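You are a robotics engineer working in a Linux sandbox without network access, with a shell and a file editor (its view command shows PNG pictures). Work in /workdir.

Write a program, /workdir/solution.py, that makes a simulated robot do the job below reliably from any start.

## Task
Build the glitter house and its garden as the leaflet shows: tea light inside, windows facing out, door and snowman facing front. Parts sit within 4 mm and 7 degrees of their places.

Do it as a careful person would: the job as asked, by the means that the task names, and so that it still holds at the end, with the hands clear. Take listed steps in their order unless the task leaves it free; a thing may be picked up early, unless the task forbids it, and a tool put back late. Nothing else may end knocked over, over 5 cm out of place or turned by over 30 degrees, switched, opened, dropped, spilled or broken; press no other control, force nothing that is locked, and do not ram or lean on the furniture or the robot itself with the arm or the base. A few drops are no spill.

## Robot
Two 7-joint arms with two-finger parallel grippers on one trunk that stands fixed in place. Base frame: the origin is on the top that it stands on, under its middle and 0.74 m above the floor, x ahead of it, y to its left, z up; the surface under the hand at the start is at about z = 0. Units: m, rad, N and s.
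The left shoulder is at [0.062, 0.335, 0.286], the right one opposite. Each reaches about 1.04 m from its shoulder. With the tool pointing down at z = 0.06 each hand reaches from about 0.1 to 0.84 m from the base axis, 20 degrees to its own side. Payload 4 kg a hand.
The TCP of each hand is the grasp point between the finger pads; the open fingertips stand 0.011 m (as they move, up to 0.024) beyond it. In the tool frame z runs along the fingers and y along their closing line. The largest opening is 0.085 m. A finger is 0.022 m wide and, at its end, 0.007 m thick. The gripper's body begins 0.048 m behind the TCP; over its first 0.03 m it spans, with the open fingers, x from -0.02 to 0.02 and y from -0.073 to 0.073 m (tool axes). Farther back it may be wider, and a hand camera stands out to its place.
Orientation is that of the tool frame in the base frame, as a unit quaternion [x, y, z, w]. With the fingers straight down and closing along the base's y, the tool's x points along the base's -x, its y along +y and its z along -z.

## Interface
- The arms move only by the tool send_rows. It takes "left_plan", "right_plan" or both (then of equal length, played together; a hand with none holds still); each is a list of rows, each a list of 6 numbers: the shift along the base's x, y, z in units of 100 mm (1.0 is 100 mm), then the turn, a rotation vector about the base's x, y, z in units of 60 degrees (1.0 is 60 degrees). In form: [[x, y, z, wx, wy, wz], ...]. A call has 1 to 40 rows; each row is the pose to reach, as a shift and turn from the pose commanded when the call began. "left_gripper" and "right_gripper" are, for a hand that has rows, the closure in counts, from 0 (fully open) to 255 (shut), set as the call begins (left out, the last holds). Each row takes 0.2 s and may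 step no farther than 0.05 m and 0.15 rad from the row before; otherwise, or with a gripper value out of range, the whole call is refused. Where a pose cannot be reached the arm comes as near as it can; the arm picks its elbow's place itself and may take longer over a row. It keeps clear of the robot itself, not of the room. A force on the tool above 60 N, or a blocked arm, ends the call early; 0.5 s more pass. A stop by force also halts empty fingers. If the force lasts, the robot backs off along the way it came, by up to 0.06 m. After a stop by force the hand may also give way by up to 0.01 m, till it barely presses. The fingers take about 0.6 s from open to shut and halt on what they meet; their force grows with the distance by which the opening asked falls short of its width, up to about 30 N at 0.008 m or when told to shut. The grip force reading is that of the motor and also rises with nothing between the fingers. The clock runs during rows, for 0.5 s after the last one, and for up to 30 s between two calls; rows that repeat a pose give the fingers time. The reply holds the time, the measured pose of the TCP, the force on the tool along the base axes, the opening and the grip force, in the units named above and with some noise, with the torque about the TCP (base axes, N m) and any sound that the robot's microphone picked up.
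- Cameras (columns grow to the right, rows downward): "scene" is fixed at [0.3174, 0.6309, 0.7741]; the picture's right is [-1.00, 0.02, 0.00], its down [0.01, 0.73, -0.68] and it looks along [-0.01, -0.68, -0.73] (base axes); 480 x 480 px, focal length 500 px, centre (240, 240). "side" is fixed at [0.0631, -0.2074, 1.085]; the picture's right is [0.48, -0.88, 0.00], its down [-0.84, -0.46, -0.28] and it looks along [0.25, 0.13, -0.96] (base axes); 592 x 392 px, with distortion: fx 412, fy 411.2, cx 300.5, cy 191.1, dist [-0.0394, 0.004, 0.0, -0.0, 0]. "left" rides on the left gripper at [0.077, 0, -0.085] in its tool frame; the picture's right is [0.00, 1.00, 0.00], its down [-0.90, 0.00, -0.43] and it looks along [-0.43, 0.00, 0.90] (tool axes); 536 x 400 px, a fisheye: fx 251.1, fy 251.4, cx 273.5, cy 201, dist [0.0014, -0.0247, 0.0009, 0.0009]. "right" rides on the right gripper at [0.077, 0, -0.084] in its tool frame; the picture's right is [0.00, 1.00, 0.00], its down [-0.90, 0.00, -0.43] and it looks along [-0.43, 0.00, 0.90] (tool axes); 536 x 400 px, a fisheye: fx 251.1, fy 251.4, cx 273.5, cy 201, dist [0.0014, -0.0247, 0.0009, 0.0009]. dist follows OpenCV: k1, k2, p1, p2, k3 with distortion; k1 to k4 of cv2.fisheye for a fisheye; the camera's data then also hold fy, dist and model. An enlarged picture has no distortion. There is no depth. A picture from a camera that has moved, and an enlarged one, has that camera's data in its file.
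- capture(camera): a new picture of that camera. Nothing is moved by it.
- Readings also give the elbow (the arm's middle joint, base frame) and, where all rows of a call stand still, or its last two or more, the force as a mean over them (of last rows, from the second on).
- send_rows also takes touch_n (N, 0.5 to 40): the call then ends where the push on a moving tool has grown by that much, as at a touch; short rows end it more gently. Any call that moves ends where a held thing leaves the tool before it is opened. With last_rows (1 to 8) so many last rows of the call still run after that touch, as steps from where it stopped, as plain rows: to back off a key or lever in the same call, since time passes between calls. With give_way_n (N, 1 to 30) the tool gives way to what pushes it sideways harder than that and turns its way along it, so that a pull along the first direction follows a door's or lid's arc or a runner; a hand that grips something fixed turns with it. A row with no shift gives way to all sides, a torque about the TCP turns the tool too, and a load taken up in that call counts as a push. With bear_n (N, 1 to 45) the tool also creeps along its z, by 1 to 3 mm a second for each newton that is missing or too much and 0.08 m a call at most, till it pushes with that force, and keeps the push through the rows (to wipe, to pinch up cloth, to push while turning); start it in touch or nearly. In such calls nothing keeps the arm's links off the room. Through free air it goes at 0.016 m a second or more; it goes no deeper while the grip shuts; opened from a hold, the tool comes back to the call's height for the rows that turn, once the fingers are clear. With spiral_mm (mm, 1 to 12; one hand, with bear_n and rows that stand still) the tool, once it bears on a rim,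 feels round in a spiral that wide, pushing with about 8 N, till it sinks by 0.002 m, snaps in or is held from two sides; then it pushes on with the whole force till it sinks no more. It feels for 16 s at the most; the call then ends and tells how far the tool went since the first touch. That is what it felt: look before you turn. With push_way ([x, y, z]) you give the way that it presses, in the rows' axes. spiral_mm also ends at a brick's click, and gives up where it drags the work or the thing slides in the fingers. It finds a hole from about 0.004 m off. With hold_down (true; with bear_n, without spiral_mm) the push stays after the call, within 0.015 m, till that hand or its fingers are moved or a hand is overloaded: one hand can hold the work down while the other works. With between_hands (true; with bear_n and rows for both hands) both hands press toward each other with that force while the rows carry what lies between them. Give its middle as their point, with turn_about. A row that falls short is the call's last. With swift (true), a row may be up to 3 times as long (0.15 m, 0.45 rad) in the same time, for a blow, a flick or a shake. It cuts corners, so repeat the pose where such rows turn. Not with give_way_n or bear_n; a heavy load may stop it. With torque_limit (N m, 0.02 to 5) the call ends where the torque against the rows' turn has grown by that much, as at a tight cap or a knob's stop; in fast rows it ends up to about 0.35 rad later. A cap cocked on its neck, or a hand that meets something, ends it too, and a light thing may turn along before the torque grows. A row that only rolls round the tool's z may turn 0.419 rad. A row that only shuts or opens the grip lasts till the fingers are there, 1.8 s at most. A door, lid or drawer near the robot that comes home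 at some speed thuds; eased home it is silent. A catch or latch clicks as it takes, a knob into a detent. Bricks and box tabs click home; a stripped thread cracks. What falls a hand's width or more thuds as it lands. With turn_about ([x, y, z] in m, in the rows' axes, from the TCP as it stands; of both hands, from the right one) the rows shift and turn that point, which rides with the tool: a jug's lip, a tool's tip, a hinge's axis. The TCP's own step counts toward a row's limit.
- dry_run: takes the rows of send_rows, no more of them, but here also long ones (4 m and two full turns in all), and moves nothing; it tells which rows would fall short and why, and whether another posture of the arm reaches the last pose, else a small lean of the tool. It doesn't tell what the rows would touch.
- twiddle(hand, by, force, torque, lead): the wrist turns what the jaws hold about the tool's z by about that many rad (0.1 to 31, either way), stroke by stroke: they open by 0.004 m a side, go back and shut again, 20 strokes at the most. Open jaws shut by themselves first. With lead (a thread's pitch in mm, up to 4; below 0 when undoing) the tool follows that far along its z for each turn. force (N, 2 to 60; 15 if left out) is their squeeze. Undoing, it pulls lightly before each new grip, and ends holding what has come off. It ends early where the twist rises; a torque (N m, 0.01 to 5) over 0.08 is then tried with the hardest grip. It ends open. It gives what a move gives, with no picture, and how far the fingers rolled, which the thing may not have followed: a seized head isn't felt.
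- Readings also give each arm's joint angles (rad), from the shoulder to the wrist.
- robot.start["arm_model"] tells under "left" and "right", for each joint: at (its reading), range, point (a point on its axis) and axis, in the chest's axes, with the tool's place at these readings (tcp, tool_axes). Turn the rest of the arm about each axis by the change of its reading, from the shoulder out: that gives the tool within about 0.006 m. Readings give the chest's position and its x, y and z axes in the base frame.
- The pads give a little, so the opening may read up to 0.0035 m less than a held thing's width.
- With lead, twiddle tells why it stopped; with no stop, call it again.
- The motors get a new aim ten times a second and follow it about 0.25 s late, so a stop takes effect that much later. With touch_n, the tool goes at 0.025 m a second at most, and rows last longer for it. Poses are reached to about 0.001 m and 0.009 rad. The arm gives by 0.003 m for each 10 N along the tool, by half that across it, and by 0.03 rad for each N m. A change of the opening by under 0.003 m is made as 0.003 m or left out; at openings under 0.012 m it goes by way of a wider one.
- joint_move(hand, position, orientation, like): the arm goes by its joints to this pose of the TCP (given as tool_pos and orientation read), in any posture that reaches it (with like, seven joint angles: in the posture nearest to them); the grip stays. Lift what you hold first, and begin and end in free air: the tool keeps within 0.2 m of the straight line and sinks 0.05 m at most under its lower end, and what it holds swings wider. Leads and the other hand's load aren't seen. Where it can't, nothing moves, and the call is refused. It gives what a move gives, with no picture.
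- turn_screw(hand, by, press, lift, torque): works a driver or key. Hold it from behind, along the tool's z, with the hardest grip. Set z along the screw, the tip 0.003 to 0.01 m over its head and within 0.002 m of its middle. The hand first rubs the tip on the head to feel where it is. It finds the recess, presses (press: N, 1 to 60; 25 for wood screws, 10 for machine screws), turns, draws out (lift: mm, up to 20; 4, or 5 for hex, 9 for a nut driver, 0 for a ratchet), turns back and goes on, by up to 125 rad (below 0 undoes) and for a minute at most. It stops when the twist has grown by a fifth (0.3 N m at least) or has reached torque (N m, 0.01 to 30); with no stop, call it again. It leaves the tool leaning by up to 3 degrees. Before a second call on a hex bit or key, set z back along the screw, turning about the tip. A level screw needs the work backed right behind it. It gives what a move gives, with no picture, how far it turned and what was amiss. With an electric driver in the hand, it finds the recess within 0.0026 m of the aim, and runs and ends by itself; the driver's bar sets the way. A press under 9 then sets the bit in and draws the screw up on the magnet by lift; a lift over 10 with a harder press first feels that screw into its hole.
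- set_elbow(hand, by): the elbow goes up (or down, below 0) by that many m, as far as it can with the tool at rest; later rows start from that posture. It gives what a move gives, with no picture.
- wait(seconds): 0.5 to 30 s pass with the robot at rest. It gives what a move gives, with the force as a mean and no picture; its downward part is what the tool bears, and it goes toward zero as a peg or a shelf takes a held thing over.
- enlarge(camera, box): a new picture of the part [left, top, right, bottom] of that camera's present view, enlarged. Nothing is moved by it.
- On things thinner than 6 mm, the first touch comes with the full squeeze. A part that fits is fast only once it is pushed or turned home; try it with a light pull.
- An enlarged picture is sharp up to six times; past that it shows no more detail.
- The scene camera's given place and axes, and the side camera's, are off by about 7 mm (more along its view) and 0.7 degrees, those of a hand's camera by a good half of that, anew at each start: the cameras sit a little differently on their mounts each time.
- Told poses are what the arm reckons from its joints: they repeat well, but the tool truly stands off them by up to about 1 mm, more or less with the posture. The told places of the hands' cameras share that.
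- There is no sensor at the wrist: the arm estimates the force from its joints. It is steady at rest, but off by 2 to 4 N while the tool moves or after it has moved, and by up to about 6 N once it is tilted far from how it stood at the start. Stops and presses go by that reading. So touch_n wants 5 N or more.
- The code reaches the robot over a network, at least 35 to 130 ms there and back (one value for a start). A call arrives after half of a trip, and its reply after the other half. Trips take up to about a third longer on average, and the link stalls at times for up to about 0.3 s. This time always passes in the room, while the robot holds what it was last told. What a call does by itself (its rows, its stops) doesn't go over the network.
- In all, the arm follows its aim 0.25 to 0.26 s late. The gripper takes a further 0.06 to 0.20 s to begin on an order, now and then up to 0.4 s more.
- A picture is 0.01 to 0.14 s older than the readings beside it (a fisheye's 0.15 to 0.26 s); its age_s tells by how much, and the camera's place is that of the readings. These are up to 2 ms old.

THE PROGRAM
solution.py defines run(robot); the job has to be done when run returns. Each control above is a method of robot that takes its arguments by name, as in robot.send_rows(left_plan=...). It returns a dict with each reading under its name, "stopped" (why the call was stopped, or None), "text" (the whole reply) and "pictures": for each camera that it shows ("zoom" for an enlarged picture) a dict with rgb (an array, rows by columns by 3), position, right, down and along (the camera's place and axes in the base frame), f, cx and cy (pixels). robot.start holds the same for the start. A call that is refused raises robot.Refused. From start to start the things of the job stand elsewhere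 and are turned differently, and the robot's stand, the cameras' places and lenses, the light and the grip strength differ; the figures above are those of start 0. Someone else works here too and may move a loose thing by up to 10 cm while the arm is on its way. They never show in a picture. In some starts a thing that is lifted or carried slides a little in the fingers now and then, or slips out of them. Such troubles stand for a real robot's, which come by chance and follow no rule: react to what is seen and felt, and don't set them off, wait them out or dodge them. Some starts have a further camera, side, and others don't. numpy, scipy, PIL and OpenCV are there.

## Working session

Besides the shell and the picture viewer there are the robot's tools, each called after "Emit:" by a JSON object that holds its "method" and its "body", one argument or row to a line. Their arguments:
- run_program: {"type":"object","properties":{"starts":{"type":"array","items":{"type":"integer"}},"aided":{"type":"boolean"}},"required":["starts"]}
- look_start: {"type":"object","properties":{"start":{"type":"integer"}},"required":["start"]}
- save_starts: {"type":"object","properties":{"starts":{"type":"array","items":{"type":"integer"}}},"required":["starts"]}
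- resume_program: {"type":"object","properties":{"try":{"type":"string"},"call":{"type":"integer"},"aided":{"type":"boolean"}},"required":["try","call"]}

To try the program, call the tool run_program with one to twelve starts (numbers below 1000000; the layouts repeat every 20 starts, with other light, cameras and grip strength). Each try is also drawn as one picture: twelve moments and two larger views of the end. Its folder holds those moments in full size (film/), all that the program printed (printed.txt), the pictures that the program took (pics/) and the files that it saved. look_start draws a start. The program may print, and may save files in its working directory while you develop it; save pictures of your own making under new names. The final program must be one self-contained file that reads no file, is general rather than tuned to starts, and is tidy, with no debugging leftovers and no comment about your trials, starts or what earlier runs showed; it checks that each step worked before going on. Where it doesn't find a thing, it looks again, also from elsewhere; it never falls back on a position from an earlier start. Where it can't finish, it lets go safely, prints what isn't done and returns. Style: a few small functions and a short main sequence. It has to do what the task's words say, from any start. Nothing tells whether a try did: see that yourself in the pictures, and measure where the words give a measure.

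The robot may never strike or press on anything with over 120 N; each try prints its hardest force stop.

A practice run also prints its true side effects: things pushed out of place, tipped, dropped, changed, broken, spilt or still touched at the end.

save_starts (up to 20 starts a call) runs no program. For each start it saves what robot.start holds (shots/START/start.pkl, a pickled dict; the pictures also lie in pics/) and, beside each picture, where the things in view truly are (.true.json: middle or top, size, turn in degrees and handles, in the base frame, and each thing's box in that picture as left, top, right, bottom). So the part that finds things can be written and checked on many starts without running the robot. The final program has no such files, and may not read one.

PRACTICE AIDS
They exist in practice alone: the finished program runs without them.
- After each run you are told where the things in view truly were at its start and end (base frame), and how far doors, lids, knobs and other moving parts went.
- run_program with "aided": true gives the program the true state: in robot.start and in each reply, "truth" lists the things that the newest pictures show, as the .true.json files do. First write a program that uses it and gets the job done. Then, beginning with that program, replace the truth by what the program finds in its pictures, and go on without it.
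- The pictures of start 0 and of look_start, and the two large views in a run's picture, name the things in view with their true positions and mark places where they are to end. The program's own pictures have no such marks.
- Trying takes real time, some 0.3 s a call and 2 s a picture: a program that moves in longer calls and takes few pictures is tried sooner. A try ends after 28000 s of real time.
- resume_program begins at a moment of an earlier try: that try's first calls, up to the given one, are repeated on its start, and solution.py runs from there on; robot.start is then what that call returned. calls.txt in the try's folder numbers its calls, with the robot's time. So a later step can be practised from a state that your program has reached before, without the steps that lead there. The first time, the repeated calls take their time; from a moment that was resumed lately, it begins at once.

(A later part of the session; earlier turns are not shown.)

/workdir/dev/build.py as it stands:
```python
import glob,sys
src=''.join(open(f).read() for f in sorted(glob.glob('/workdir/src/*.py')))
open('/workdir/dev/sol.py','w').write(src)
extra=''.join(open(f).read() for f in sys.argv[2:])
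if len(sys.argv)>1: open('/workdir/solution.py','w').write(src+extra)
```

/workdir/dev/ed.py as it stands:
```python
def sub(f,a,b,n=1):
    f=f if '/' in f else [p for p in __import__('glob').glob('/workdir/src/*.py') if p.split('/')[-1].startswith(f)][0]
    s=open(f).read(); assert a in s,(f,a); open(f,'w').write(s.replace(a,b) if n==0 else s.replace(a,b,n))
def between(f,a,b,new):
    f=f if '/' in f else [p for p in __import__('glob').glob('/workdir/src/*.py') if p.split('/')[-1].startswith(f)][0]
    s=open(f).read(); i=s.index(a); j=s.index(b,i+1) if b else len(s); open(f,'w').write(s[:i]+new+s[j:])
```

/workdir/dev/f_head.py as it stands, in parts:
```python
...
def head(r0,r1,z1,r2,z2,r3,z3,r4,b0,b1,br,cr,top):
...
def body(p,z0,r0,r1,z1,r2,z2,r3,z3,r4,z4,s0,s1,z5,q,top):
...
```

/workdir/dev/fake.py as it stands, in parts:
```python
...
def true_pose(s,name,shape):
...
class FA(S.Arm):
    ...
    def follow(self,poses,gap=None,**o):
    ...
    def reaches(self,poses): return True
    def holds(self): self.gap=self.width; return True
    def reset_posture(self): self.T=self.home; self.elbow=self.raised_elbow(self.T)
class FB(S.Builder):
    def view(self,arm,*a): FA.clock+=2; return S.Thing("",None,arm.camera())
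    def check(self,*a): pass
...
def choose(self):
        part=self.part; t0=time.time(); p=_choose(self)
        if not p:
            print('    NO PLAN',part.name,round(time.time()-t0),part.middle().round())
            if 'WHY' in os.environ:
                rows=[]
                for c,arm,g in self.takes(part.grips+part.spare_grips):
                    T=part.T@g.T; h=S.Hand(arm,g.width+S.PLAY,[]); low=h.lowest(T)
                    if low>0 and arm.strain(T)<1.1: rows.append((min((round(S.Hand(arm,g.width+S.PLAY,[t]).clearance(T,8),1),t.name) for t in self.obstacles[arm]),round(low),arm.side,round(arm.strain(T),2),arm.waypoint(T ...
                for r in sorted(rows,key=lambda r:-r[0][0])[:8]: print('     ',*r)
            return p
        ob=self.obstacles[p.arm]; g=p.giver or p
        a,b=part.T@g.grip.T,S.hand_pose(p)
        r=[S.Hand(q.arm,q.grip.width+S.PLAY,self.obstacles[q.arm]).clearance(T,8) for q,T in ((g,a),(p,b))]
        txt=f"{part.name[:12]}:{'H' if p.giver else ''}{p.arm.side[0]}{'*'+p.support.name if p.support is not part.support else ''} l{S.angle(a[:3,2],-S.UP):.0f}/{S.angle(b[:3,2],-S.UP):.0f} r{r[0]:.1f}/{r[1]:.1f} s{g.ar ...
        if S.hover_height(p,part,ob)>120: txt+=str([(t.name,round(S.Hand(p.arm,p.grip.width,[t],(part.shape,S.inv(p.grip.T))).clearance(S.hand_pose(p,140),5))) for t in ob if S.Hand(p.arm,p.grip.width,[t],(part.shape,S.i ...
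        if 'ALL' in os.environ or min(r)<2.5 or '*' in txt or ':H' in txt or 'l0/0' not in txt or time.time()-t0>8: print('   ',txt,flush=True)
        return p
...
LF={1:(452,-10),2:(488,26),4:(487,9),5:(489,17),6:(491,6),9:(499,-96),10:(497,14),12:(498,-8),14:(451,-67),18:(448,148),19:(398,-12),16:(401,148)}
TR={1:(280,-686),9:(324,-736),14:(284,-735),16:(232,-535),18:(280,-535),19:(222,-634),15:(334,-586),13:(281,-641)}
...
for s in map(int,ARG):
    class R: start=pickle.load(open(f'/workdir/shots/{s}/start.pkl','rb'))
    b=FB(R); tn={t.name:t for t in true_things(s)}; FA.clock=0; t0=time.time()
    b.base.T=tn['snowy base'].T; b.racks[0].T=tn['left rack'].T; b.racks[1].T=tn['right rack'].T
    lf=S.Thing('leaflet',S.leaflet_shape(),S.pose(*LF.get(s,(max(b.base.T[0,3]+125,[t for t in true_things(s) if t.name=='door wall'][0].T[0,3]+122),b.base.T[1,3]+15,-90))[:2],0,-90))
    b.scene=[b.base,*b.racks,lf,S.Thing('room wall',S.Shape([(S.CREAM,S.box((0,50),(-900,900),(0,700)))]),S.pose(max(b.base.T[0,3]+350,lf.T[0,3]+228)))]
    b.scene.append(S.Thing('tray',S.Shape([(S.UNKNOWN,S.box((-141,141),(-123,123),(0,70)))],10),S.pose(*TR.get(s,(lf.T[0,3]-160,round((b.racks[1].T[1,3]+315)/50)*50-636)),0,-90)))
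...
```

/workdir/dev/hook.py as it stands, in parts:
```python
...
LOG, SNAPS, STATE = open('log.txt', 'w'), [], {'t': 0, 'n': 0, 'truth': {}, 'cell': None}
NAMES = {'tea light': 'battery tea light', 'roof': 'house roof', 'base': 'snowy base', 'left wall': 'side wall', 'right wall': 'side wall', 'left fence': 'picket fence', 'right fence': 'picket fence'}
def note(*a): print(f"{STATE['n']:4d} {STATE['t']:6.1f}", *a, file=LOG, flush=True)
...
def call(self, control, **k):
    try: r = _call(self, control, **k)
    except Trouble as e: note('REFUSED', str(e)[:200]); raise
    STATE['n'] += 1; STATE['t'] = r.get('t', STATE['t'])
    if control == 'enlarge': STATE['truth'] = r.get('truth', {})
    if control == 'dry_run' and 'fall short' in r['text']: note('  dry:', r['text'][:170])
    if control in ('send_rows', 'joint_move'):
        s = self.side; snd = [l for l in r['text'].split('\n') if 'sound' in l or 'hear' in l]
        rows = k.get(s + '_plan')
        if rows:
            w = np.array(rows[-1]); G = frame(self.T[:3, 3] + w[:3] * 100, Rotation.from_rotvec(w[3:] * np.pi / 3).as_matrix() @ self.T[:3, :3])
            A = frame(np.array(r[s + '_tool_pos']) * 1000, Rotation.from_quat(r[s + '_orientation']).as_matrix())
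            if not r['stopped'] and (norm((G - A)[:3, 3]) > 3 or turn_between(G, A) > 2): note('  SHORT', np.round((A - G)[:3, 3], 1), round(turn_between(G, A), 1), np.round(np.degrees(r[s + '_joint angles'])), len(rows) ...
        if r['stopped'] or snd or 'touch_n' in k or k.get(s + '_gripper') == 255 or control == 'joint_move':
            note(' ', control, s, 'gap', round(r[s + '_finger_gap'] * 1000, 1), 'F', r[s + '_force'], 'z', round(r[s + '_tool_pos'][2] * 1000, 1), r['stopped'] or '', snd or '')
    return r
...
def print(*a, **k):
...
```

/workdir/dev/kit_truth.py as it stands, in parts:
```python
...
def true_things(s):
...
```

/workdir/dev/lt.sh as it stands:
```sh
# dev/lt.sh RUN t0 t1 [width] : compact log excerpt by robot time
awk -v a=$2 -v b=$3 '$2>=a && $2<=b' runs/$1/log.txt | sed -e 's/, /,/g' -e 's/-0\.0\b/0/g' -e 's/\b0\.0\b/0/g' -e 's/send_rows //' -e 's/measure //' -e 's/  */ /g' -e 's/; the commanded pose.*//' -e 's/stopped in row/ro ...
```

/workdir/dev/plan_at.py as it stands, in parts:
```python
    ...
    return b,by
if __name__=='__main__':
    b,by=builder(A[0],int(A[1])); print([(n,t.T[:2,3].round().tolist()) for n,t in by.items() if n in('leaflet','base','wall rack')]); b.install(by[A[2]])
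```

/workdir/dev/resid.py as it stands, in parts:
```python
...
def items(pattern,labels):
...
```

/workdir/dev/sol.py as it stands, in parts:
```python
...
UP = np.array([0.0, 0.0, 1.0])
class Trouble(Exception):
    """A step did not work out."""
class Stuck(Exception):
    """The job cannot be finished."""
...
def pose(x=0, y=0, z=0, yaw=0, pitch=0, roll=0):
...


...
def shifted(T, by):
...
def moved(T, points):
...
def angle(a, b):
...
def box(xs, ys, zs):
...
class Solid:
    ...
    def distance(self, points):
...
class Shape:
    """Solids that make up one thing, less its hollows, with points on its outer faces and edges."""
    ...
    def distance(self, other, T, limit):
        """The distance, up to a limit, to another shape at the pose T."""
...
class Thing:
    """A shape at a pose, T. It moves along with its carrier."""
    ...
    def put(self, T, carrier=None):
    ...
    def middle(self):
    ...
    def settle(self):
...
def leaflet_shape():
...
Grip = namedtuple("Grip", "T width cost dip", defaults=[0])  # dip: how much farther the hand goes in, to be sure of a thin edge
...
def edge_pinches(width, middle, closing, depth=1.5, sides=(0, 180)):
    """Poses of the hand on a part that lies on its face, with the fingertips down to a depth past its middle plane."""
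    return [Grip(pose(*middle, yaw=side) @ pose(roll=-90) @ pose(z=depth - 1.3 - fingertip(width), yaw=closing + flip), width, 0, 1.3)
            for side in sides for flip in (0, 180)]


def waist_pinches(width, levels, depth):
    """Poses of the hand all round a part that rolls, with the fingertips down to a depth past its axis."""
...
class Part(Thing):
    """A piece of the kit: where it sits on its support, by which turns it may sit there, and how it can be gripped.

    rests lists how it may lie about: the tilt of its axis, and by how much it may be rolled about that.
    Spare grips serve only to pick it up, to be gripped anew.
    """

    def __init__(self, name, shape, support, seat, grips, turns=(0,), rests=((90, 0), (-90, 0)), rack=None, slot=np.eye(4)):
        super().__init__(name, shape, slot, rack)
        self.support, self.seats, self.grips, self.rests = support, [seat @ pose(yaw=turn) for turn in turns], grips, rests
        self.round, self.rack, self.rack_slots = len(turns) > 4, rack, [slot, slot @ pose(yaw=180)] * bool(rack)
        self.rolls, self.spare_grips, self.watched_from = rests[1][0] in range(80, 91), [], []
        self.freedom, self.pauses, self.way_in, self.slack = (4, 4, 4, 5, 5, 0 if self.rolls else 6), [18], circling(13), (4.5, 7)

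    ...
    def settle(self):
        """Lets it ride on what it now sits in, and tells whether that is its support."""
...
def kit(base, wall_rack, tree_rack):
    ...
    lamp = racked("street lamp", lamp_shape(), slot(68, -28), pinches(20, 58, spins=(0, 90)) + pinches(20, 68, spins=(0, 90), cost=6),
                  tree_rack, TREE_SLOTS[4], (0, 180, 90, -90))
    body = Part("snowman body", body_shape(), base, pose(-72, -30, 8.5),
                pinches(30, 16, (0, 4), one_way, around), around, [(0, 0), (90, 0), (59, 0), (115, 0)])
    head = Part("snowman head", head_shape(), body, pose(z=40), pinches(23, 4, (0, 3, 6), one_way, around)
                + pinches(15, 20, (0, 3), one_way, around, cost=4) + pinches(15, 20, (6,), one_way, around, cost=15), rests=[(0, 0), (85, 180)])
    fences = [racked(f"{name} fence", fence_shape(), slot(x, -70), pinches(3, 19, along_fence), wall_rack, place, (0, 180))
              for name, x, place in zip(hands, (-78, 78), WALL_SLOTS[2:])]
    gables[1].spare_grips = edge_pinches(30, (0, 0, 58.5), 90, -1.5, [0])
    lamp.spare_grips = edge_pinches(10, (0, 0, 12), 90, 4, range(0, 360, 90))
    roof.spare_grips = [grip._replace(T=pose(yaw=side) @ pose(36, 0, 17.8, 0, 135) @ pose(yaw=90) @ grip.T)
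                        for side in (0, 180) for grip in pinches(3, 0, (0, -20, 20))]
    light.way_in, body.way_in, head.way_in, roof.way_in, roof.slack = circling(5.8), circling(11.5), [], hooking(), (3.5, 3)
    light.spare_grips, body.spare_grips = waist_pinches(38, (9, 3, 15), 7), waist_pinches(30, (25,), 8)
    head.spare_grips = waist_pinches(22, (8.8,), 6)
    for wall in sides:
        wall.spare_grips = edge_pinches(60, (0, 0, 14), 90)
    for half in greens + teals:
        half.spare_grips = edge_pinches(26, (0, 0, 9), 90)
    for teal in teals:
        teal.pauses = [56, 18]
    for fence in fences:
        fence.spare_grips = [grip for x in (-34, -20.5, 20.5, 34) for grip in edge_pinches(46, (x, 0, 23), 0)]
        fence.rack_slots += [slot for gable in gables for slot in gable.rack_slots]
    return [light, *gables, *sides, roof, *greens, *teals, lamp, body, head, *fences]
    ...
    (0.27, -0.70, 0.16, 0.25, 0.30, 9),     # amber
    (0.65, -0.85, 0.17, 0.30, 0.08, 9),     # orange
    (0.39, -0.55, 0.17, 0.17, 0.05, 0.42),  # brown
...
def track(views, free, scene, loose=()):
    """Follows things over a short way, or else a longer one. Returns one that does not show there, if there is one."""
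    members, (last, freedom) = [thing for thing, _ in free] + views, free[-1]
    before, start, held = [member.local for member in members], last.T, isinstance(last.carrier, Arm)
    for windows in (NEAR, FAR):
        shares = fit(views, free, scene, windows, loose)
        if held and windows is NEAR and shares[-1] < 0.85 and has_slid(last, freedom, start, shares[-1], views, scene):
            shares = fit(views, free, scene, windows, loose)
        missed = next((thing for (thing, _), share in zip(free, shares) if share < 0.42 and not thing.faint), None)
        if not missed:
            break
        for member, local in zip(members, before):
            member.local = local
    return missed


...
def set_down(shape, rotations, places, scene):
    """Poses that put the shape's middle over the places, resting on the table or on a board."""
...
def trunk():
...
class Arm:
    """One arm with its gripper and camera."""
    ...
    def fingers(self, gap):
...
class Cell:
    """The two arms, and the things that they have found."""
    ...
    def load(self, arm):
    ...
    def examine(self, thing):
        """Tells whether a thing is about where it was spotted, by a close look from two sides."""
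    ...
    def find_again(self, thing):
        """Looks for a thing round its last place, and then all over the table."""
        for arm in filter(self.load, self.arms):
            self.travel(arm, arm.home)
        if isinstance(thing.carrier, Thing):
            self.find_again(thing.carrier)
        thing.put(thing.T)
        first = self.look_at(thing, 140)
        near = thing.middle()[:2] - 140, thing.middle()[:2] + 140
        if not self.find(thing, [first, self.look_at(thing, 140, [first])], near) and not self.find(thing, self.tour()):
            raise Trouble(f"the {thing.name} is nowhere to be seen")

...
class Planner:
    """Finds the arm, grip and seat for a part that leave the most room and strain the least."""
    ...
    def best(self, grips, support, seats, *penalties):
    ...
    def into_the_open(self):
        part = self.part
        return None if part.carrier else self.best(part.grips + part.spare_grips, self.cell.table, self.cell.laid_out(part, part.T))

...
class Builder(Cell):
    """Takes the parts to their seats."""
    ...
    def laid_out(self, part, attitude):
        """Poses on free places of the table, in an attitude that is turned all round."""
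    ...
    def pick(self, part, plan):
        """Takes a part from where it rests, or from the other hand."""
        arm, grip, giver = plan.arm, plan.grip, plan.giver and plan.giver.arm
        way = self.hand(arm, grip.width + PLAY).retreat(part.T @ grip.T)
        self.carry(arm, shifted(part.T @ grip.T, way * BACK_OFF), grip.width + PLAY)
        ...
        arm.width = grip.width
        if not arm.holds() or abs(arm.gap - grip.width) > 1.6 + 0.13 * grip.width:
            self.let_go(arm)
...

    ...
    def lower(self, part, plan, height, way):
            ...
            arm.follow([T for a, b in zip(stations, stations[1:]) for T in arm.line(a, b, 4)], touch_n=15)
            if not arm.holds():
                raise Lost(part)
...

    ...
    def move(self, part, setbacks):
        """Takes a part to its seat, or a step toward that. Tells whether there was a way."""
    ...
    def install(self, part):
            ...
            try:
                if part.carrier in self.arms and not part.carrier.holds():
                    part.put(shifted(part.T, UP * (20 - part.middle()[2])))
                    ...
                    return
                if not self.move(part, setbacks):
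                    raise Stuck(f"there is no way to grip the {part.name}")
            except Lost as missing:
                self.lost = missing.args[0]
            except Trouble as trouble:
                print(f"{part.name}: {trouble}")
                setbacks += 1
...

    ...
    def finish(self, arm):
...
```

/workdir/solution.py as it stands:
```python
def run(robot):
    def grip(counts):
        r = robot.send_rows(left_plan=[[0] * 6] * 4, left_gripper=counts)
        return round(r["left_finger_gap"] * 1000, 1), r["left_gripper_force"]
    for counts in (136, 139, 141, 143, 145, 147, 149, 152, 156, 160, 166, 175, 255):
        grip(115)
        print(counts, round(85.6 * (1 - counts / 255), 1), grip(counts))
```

```bash
cd /workdir/dev; cat > _e.py <<'EOF'
from ed import *
sub('b','''    head.spare_grips = waist_pinches(22, (8.8,), 6)''','''    head.spare_grips = waist_pinches(22, (8.8,), 6)
    body.last_grips, head.last_grips = waist_pinches(8, (0,), 3), waist_pinches(15, (31,), 4)
    light.squeeze = 5.5''')
sub('b','''    Spare grips serve only to pick it up, to be gripped anew.
''','''    Spare grips serve only to pick it up, to be gripped anew, and last grips only to take it out of a corner.
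    squeeze is how far the fingers are asked to shut beyond its width: little for what a hard grip would crush.
''')
sub('b','''        self.rolls, self.spare_grips, self.watched_from = rests[1][0] in range(80, 91), [], []''',
'''        self.rolls, self.spare_grips, self.last_grips, self.squeeze, self.watched_from = rests[1][0] in range(80, 91), [], [], np.inf, []''')
sub('g','''self.best(part.grips + part.spare_grips, self.cell.table, self.cell.laid_out(part, part.T))''','''self.best(part.grips + part.spare_grips + part.last_grips, self.cell.table, self.cell.laid_out(part, part.T))''')
sub('c','(0.65, -0.85, 0.17, 0.30, 0.08, 9),     # orange','(0.67, -0.77, 0.17, 0.38, 0.03, 9),     # orange')
sub('d','''    def holds(self):
        """Shuts the fingers, and tells whether they halt on something."""
        self.follow([self.T] * 3, 0)
        return self.gap > 1.2''','''    def holds(self, part):
        """Shuts the fingers as hard as the part can bear, and tells whether they halt on it."""
        asked = max(0, self.width - part.squeeze)
        self.follow([self.T] * 3, asked)
        return self.gap > asked + 1.2''')
sub('h','if not arm.holds() or abs(','if not arm.holds(part) or abs(')
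sub('h','''            if not arm.holds():''','''            if not arm.holds(part):''')
sub('h','not part.carrier.holds():','not part.carrier.holds(part):')
EOF
python3 _e.py; python3 build.py; sed -i 's/def holds(self): self.gap/def holds(self,part): self.gap/' fake.py
sed -i "s/or k.get(s + '_gripper') == 255 or/or sys._getframe(2).f_code.co_name == 'holds' or/; s/'gap', round(r\[s + '_finger_gap'\] \* 1000, 1),/'gap', round(r[s + '_finger_gap'] * 1000, 1), r[s + '_gripper_force'],/" hook.py
cat > t_moved.py <<'EOF'
# a loose part is moved by up to 100 mm to a tight place: is there a plan?
import sys,os; A=sys.argv[1:]; sys.argv[1:]=[]
from fake import *
from multiprocessing import Pool
S.Planner.choose=__import__('fake')._choose
def scene(s):
    class R: start=pickle.load(open(f'/workdir/shots/{s}/start.pkl','rb'))
    b=FB(R); tn={t.name:t for t in true_things(s)}
    b.base.T=tn['snowy base'].T; b.racks[0].T=tn['left rack'].T; b.racks[1].T=tn['right rack'].T
    lf=S.Thing('leaflet',S.leaflet_shape(),S.pose(*LF.get(s,(max(b.base.T[0,3]+125,[t for t in true_things(s) if t.name=='door wall'][0].T[0,3]+122),b.base.T[1,3]+15,-90))[:2],0,-90))
    b.scene=[b.base,*b.racks,lf,S.Thing('room wall',S.Shape([(S.CREAM,S.box((0,50),(-900,900),(0,700)))]),S.pose(max(b.base.T[0,3]+350,lf.T[0,3]+228)))]
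    b.scene.append(S.Thing('tray',S.Shape([(S.UNKNOWN,S.box((-141,141),(-123,123),(0,70)))],10),S.pose(*TR.get(s,(lf.T[0,3]-160,round((b.racks[1].T[1,3]+315)/50)*50-636)),0,-90)))
    for p in b.parts:
        if p.carrier is None:
            T=true_pose(s,{'tea light':'battery tea light','roof':'house roof'}.get(p.name,p.name),p.shape)
            p.T=S.set_down(p.shape,T[0][None,:3,:3],T[1][None,:2],b.scene)[0] if isinstance(T,tuple) else T
    b.scene+=b.parts
    for a in b.arms: a.reset_posture()
    return b
def setup(s,name):
    b=scene(s%20); rng=np.random.default_rng(s)
    for p in b.parts:
        if name in p.name: break
        p.put(p.support.T@p.seats[0],p.support)
    T0=p.T
    for _ in range(400):
        d=rng.uniform(40,100)*S.pose(yaw=rng.uniform(0,360))[:2,0]
        R=S.pose(yaw=rng.uniform(-30,30))@T0
        if rng.random()<{'body':0.5,'head':0.3}.get(name,0): tilt,roll=p.rests[rng.integers(1,len(p.rests))]; R=S.pose(yaw=rng.uniform(0,360),roll=tilt)@S.pose(yaw=180+rng.uniform(-90,90))
        T=S.set_down(p.shape,R[None,:3,:3],(S.moved(T0,p.shape.middle)[:2]+d)[None],b.scene)[0]
        if abs(S.moved(T,p.shape.outline)[:,2].min()-S.moved(T0,p.shape.outline)[:,2].min())>3: continue
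        room,who=min((t.shape.distance(p.shape,S.inv(t.T)@S.shifted(T,S.UP*0),60),t.name) for t in b.scene+S.trunk() if t is not p and not (t.name in S.BOARDS and T[2,3]>14 and S.moved(T,p.shape.outline)[:,2].min()>10))
        if 5<room<25: p.put(T); return b,p,room,who
def one(a):
    r=setup(*a)
    if not r: return None
    b,p,room,who=r; t0=time.time(); txt=f"{a} room {room:.0f} {who} tilt {S.angle(p.T[:3,2],S.UP):.0f} at {p.middle().round()}"
    plan=S.Planner(b,p,0).choose()
    return ('NONE' if not plan else 'direct' if plan.support is p.support and not plan.giver else 'hand' if plan.giver else 'table'),a[1],txt+f" t{time.time()-t0:.0f}"
if __name__=='__main__':
    import collections
    jobs=[(s,n) for n in A[2:] for s in range(int(A[0]),int(A[1]))]
    with Pool(2) as P: out=[r for r in P.map(one,jobs,1) if r]
    print(sorted(collections.Counter((n,k) for k,n,_ in out).items()))
    for k,n,t in out:
        if k=='NONE': print(t)
EOF
export OMP_NUM_THREADS=1 OPENBLAS_NUM_THREADS=1; python3 plan_at.py 024_start87 91 "snowman body" 2>&1 | cut -c1-200 | head -5; time timeout 540 python3 t_moved.py 0 30 light roof body head
```

```text
[('base', [309.0, 18.0]), ('wall rack', [334.0, 300.0]), ('leaflet', [501.0, 32.0])]
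    snowman body:l*table l34/34 r4.5/8.0 s0.52/0.46 h8 t8
    snowman body:r*table l12/0 r5.6/8.0 s0.33/0.31 h8 t11
    snowman body:r l60/30 r4.3/5.6 s0.71/0.49 h17 t2
[(('body', 'NONE'), 2), (('body', 'direct'), 19), (('body', 'hand'), 1), (('body', 'table'), 8), (('head', 'NONE'), 8), (('head', 'direct'), 14), (('head', 'table'), 7), (('light', 'NONE'), 1), (('light', 'direct'), 27), (('light', 'table'), 2), (('roof', 'direct'), 30)]
(17, 'light') room 12 trunk tilt 91 at [132. 287.  19.] t17
(12, 'body') room 16 tree rack tilt 59 at [ 190. -360.   16.] t13
(18, 'body') room 8 tray tilt 0 at [ 174. -371.   24.] t9
(0, 'head') room 15 trunk tilt 85 at [ 133. -302.   12.] t22
(5, 'head') room 10 tree rack tilt 85 at [ 257. -161.   12.] t17
(11, 'head') room 17 tray tilt 85 at [ 262. -365.   12.] t16
(14, 'head') room 10 trunk tilt 85 at [   5. -378.   13.] t18
(19, 'head') room 6 tray tilt 85 at [ 225. -475.   14.] t19
(24, 'head') room 22 trunk tilt 82 at [  98. -256.   13.] t57
(28, 'head') room 9 base tilt 85 at [261. -79.  14.] t19
(29, 'head') room 13 tree rack tilt 85 at [ 424. -258.   14.] t15
real	5m2.942s
user	9m47.175s
sys	0m0.319s
```

```bash
cd /workdir/dev; cat > _e.py <<'EOF'
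from ed import *
sub('c','''        missed = next((thing for (thing, _), share in zip(free, shares) if share < 0.42 and not thing.faint), None)
''','''        seen = {thing: share for (thing, _), share in zip(free, shares)}
        missed = next((t for t in seen if seen[t] < (0.2 if seen.get(t.carrier, 0) > 0.5 else 0.42) and not t.faint), None)
''')
sub('c','''    """Follows things over a short way, or else a longer one. Returns one that does not show there, if there is one."""''',
'''    """Follows things over a short way, or else a longer one. Returns one that does not show there, if there is one.

    A thing needs to show less if what it sits in is well seen.
    """''')
sub('f','''        """Looks for a thing round its last place, and then all over the table."""''','''        """Looks for a thing in what it sat in, round its last place, and then all over the table."""''')
sub('f','''            self.find_again(thing.carrier)
''','''            self.find_again(thing.carrier)
            if self.examine(thing):
                return thing.settle()
''')
sub('h','''                self.lost = missing.args[0]
''','''                self.lost = missing.args[0]
                setbacks += 0.5
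''')
sub('h','self.move(part, setbacks):','self.move(part, int(setbacks)):')
EOF
python3 _e.py; python3 build.py; cat resume.py; cd ..; for s in 84 98 99 85; do echo == $s; grep -E "RAISED|PRINT|SLID|thud|left the tool|find_again|HANDOVER|inspect" runs/024_start$s/log.txt | sed -e 's/, /,/g' -e 's/  */ /g' | cut -c1-150 | head -12; done
```

```text
# resume.py RUN "log pattern" [extra.py]: builds solution.py to go on from the first log line that matches; prints the call number
import sys,pickle,base64,re,subprocess,numpy as np
run,pat=sys.argv[1:3]
n=int(next(l for l in open(f'/workdir/runs/{run}/log.txt') if re.search(pat,l)).split()[0])
S=pickle.load(open(f'/workdir/runs/{run}/snaps.pkl','rb'))
s=next((q for q in S if q['n']>n),S[-1]); st=pickle.load(open('/workdir/shots/0/start.pkl','rb'))
arms={}
for side in ('left','right'):
    v=next(v for q in S if q['label']=='examine' for v in q['views'][-1:] if v['side']==side) if any(q['label']=='examine' and q['views'][-1]['side']==side for q in S) else None
    v=next(v for q in S if q['label'] in('examine','check','measure') for v in q['views'][-1:] if v['side']==side)
    arms[side]=dict(correction=(np.linalg.inv(v['told'])@v['local']).tolist(),white=v['white'].tolist(),mount=v['mount'].tolist())
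state=dict(things=[(a,T.tolist(),c) for a,T,c in s['things']],arms=arms,point={h:np.array(st['arm_model'][h]['point']).tolist() for h in arms},lens={k:float(st['pictures']['left'][k]) for k in('f','cx','cy')})
open('/tmp/res.py','w').write(f'''
SAVED={state!r}
def _init(self, robot, side):
    self.robot, self.side, self.sign = robot, side, 1 if side == "left" else -1
    self.shoulder = np.add([0, 0, 0.286], SAVED["point"][side][1]) * 1000
    self.lens = dict(SAVED["lens"], rgb=np.zeros((400, 536, 3))); self.width = OPEN
    self.home = tool_pose(450, 400 * self.sign, 330, -90 * self.sign, 0)
    for k, v in SAVED["arms"][side].items(): setattr(self, k, np.array(v))
    self.aim = None; self.read(robot.wait(seconds=0.5))
Arm.__init__ = _init
def _survey(self):
    known = {{t.name: t for t in [self.base, *self.racks, *self.parts, Thing("leaflet", leaflet_shape()), Thing("tray", Shape([(UNKNOWN, box((-141, 141), (-123, 123), (0, 70)))], 10)), Thing("room wall", Shape([(CREAM, box((0, 50), (-900, 900), (0, 700)))]))]}}
    for name, T, c in SAVED["things"]: known[name].put(np.array(T)); self.scene.append(known[name])
    for name, T, c in SAVED["things"]: known[name].put(np.array(T), known.get(c))
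    STATE['n'] = {n} + 2
Cell.survey = _survey
''')
subprocess.run(['python3','/workdir/dev/build.py','x','/workdir/dev/hook.py','/tmp/res.py',*sys.argv[3:]]); print('call',n)
== 84
 191 368.8 send_rows left gap 0.0 F [-3.1,2.2,1.6] z 140.6 stopped in row 5 (left hand): the held thing left the tool; the commanded pose is now the m
 191 368.8 place RAISED Trouble stopped in row 5 (left hand): the held thing left the tool; the commanded pose is now the measured one
 191 368.8 PRINT left wall: stopped in row 5 (left hand): the held thing left the tool; the commanded pose is now the measured one
 207 410.0 find_again left wall
 341 613.2 SLID left green tree half [-1.8,-0.0,-15.1,-0.0,-0.1,0.0]
 460 796.6 lower RAISED Lost right green tree half
 461 806.6 place RAISED Lost right green tree half
 482 847.8 find_again base
 496 879.9 find_again right green tree half
 706 1234.0 #129 inspect base 0.59 d[-1.1,2.3,0.0,-0.0,0.0,-0.0] true[-1.2,-1.2,0.2] y-85.0/-85 t0/0.0
 706 1234.0 #129 inspect back wall 0.56 d[-0.3,-2.7,-0.0,0.2,-0.1,-0.2] true[-3.8,-2.0,0.7] y95.0/95 t0/0.2
 706 1234.0 #129 inspect door wall 0.86 d[-0.5,-0.5,0.3,-0.0,0.1,-0.5] true[-1.7,-1.1,0.3] y-85.0/-85 t0/0.1
== 98
 329 648.2 pick RAISED Lost roof
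 343 673.9 find_again roof
 708 1304.3 #128 inspect base 0.74 d[0.2,0.0,0.0,-0.0,0.0,-0.2] true[0.8,-0.4,-0.8] y-92.0/-92 t0/0.1
 708 1304.3 #128 inspect back wall 0.75 d[0.2,-0.0,0.0,-1.7,-0.2,0.4] true[0.6,-0.5,-0.5] y88.0/89 t2/1.8
 708 1304.3 #128 inspect door wall 0.63 d[0.9,-0.0,-0.3,-0.3,-0.3,-0.1] true[0.6,-0.1,-0.1] y-92.0/-92 t0/0.4
 708 1304.3 #128 inspect left wall 0.73 d[0.7,-1.2,-0.3,-1.2,-0.4,-0.2] true[1.0,-1.5,-0.7] y178.0/178 t0/1.2
 708 1304.3 #128 inspect right wall 0.87 d[-1.7,-0.9,0.3,0.6,0.2,-0.5] true[1.7,1.3,-1.3] y-2.0/-2 t0/0.7
 708 1304.3 #128 inspect roof 0.84 d[0.5,-0.1,-1.2,-0.1,0.0,-0.1] true[1.0,0.1,0.5] y-92.0/-92 t0/0.1
 708 1304.3 #128 inspect left green tree half 0.63 d[0.2,-0.1,-0.6,-0.2,0.3,-0.3] true[0.8,0.3,0.3] y-92.0/-92 t0/0.1
 708 1304.3 #128 inspect right green tree half 0.59 d[-0.0,-0.3,-0.6,-0.1,-0.1,0.3] true[0.8,-0.6,0.1] y-92.0/-91 t0/0.2
 708 1304.3 #128 inspect left teal tree half 0.85 d[-0.3,-0.5,-1.4,0.2,0.0,-0.2] true[1.2,-0.6,0.4] y-2.0/-2 t0/0.2
 708 1304.3 #128 inspect right teal tree half 0.79 d[-0.1,0.2,-1.2,-0.0,-0.1,0.3] true[1.0,-0.7,0.3] y-1.0/-1 t0/0.2
== 99
 516 882.6 pick RAISED Lost snowman head
 528 908.7 find_again snowman head
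 672 1153.1 #123 inspect base 0.72 d[-1.3,-0.0,0.0,-0.0,0.0,-0.1] true[-1.0,-0.6,-1.1] y-100.0/-100 t0/0.1
 672 1153.1 #123 inspect back wall 0.90 d[-0.9,0.3,-1.6,-0.2,-0.5,-0.5] true[-0.2,0.2,0.8] y80.0/79 t0/0.5
 672 1153.1 #123 inspect door wall 0.60 d[1.2,-1.2,1.4,-0.6,0.4,0.5] true[0.9,0.8,-2.1] y-100.0/-100 t0/0.6
 672 1153.1 #123 inspect left wall 0.60 d[3.2,-1.0,4.1,1.8,-2.6,-1.9] true[0.3,-3.3,-5.3] y170.0/168 t0/3.1
 680 1167.6 #126 inspect right wall 0.62 d[-0.0,-0.9,-0.9,1.4,0.7,2.1] true[-1.2,1.7,-0.4] y-10.0/-8 t0/1.5
 680 1167.6 #126 inspect roof 0.75 d[0.8,0.0,-1.7,-0.2,0.4,-0.5] true[-0.3,0.0,0.6] y-100.0/-101 t0/0.4
 680 1167.6 #126 inspect left green tree half 0.61 d[0.3,-0.2,-0.2,0.0,0.4,-0.0] true[-0.6,-0.7,-0.1] y-100.0/-100 t0/0.3
 680 1167.6 #126 inspect right green tree half 0.47 d[1.2,-1.0,-0.9,0.0,-0.2,-0.4] true[1.1,0.8,0.5] y-100.0/-100 t0/0.2
 680 1167.6 #126 inspect left teal tree half 0.81 d[-0.4,-1.1,-1.5,-0.0,0.0,-1.3] true[-0.2,-0.1,0.2] y-10.0/-11 t0/0.1
 680 1167.6 #126 inspect right teal tree half 0.61 d[-0.5,-0.5,-1.0,0.6,0.2,-1.9] true[-0.4,0.7,-0.3] y-10.0/-12 t0/0.6
== 85
 654 1131.6 #117 inspect base 0.83 d[-0.9,0.7,0.0,0.0,0.0,0.1] true[-0.1,-0.6,-0.3] y-99.0/-99 t0/0.1
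 654 1131.6 #117 inspect back wall 0.74 d[0.1,-0.2,0.0,-2.2,0.5,0.3] true[-0.5,-1.4,0.2] y81.0/82 t2/2.1
 654 1131.6 #117 inspect door wall 0.72 d[-0.0,-1.2,1.3,0.2,0.1,-0.2] true[1.1,-1.6,-1.2] y-99.0/-99 t0/0.1
 654 1131.6 #117 inspect left wall 0.67 d[2.6,-1.0,0.8,-0.4,-2.5,-0.1] true[0.7,-1.6,-1.1] y171.0/171 t0/2.6
 654 1131.6 #117 inspect right wall 0.70 d[-2.0,-0.6,-0.6,-0.4,-0.2,-0.2] true[1.8,-0.6,0.3] y-9.0/-9 t0/0.4
 654 1131.6 #117 inspect roof 0.91 d[0.3,-0.5,-1.1,0.1,0.1,-0.1] true[-0.3,-0.3,0.9] y-99.0/-99 t0/0.2
 654 1131.6 #117 inspect left green tree half 0.56 d[0.2,-0.7,0.2,-0.1,0.3,-0.6] true[0.5,-1.3,-0.3] y-99.0/-99 t0/0.4
 654 1131.6 #117 inspect right green tree half 0.61 d[-0.1,-0.4,-0.5,-0.0,0.4,0.7] true[-0.5,-0.6,0.7] y-99.0/-98 t0/0.2
 654 1131.6 #117 inspect left teal tree half 0.70 d[-0.4,-0.3,-0.8,0.2,0.0,0.3] true[-0.5,-1.0,0.4] y-9.0/-8 t0/0.2
 654 1131.6 #117 inspect right teal tree half 0.72 d[-0.0,0.2,-1.0,0.2,-0.0,0.3] true[-0.7,-0.6,0.7] y-9.0/-8 t0/0.3
 654 1131.6 #117 inspect street lamp 0.76 d[0.1,0.3,-1.0,0.0,-0.1,-1.8] true[-0.3,-0.8,1.0] y-10.0/-10 t0/0.1
 654 1131.6 #117 inspect snowman body 0.68 d[-0.8,-0.3,0.5,-1.2,1.7,0.0] true[-0.6,-1.1,0.4] y-150.0/-99 t0/2.2
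```

```bash
cd /workdir/dev; cat > _e.py <<'EOF'
from ed import *
sub('b','''Grip(pose(*middle, yaw=side) @ pose(roll=-90) @ pose(z=depth''','''Grip(pose(yaw=side) @ pose(*middle, roll=-90) @ pose(z=depth''')
sub('b','''    gables[1].spare_grips = edge_pinches(30, (0, 0, 58.5), 90, -1.5, [0])
''','''    gables[0].spare_grips = edge_pinches(72, (16, 0, 94), 112.5) + edge_pinches(72, (-16, 0, 94), 67.5)  # from a side to the far slope
    gables[1].spare_grips = gables[0].spare_grips + edge_pinches(30, (0, 0, 58.5), 90, -1.5, [0])
''')
EOF
python3 _e.py; python3 build.py; cat > hook_drop.py <<'EOF'


# ---- development hook: lets some parts go while they are carried, to test the recovery
import zlib
DROP = {'armed': None, 'done': set(), 'rng': None}
_go = Arm.go
def go(self, poses, gap=None):
    if DROP['armed'] and DROP['armed'][0] is self and len(poses) > 3:
        DROP['armed'][1] -= 1
        if DROP['armed'][1] < 0:
            DROP['armed'] = None; k = int(DROP['rng'].integers(1, len(poses)))
            _go(self, poses[:k]); self.fingers(self.width + 9); self.follow([self.T] * 3, max(0, self.width - 6)); note('DROPPED', v6(self.T)[:3])
            raise Trouble('the held thing left the tool')
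    _go(self, poses, gap)
Arm.go = go
_place = Builder.place
def place(self, part, plan):
    if DROP['rng'] is None: DROP['rng'] = np.random.default_rng(zlib.crc32(self.arms[0].lens['rgb'].tobytes()))
    if part.name not in DROP['done'] and plan.support is part.support:
        DROP['done'].add(part.name)
        if DROP['rng'].random() < 0.55: DROP['armed'] = [plan.arm, 0 if DROP['rng'].random() < 0.8 else 1]
    try: _place(self, part, plan)
    finally: DROP['armed'] = None
Builder.place = place
_find_again = Cell.find_again
def find_again(self, thing):
    try: return _find_again(self, thing)
    except Trouble as e:
        if 'nowhere' in str(e): raise Stuck(str(e))
        raise
Cell.find_again = find_again
_install = Builder.install
def install(self, part):
    needs = [p for p in self.parts if p is part.support or part.name == 'roof' and p.name in ('back wall', 'door wall')]
    if any(p.carrier is not p.support for p in needs): return
    try: _install(self, part)
    except Stuck as e:
        print('GAVE UP', part.name, ':', e); self.lost = None
        for arm in self.arms:
            try: self.finish(arm)
            except Trouble: pass
        if 'nowhere' in str(e): part.put(pose(900, 900, 0))
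Builder.install = install
Builder.inspect = lambda self: True
EOF
export OMP_NUM_THREADS=1 OPENBLAS_NUM_THREADS=1; cd ..; (ONLY="back,door" FLAT="back,door" python3 dev/fake.py 0 3 5 > /tmp/a.txt 2>&1 & ONLY="back,door" FLAT="back,door" python3 dev/fake.py 8 11 16 > /tmp/b.txt 2>&1; wait); cat /tmp/a.txt /tmp/b.txt | cut -c1-110
```

```text
0 tour 
  flat back wall -90 [ 130. -120.    2.]
    back wall:Hr l0/30 r5.6/8.0 s0.45/0.75 h20 t1
  flat door wall -90 [ 130. -120.    6.]
    door wall:Hr l0/0 r5.6/8.0 s0.57/0.38 h20 t1
   clock 186 cpu 7
3 tour 
  flat back wall -90 [160. -40.   2.]
    back wall:Hl l0/30 r5.6/8.0 s0.68/0.43 h20 t1
  flat door wall -90 [160. -40.   6.]
    door wall:Hr l0/0 r5.6/8.0 s0.45/0.41 h20 t2
   clock 171 cpu 7
5 tour 
  flat back wall -90 [160. 120.   2.]
    back wall:Hl l0/30 r5.6/8.0 s0.48/0.68 h20 t1
  flat door wall -90 [160. 120.   6.]
    door wall:Hl l0/0 r5.6/8.0 s0.36/0.39 h20 t2
   clock 172 cpu 12
8 tour 
  flat back wall -90 [130.  80.   2.]
    back wall:Hl l0/30 r5.6/8.0 s0.29/0.77 h20 t1
  flat door wall -90 [130.  80.   6.]
    door wall:Hl l0/0 r5.6/8.0 s0.26/0.37 h20 t1
   clock 173 cpu 7
11 tour 
  flat back wall 90 [130. 200.   2.]
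    back wall:Hl l0/30 r5.6/8.0 s0.44/0.69 h20 t1
  flat door wall 90 [130. 200.   6.]
    door wall:Hl l0/30 r8.0/8.0 s0.45/0.82 h20 t1
   clock 192 cpu 7
16 tour 
  flat back wall -90 [130. -40.  22.]
    back wall:Hr l0/30 r8.0/8.0 s0.28/0.89 h20 t1
  flat door wall -90 [130. -40.  26.]
    door wall:Hr l0/30 r8.0/8.0 s0.28/0.79 h20 t1
   clock 173 cpu 13
```

```bash
cd /workdir/dev; sed -i "s/        if DROP\['rng'\].random() < 0.55:/        if DROP['rng'].random() < 0.55 and not (part.name == 'tea light' and plan.arm.side == 'left'):/" hook_drop.py; cat build.py; python3 build.py x hook.py hook_drop.py; python3 -m pyflakes ../solution.py 2>&1 | head; tail -5 ../solution.py
```

```text
import glob,sys
src=''.join(open(f).read() for f in sorted(glob.glob('/workdir/src/*.py')))
open('/workdir/dev/sol.py','w').write(src)
extra=''.join(open(f).read() for f in sys.argv[2:])
if len(sys.argv)>1: open('/workdir/solution.py','w').write(src+extra)
python3.13: No module named pyflakes
            try: self.finish(arm)
            except Trouble: pass
        if 'nowhere' in str(e): part.put(pose(900, 900, 0))
Builder.install = install
Builder.inspect = lambda self: True
```

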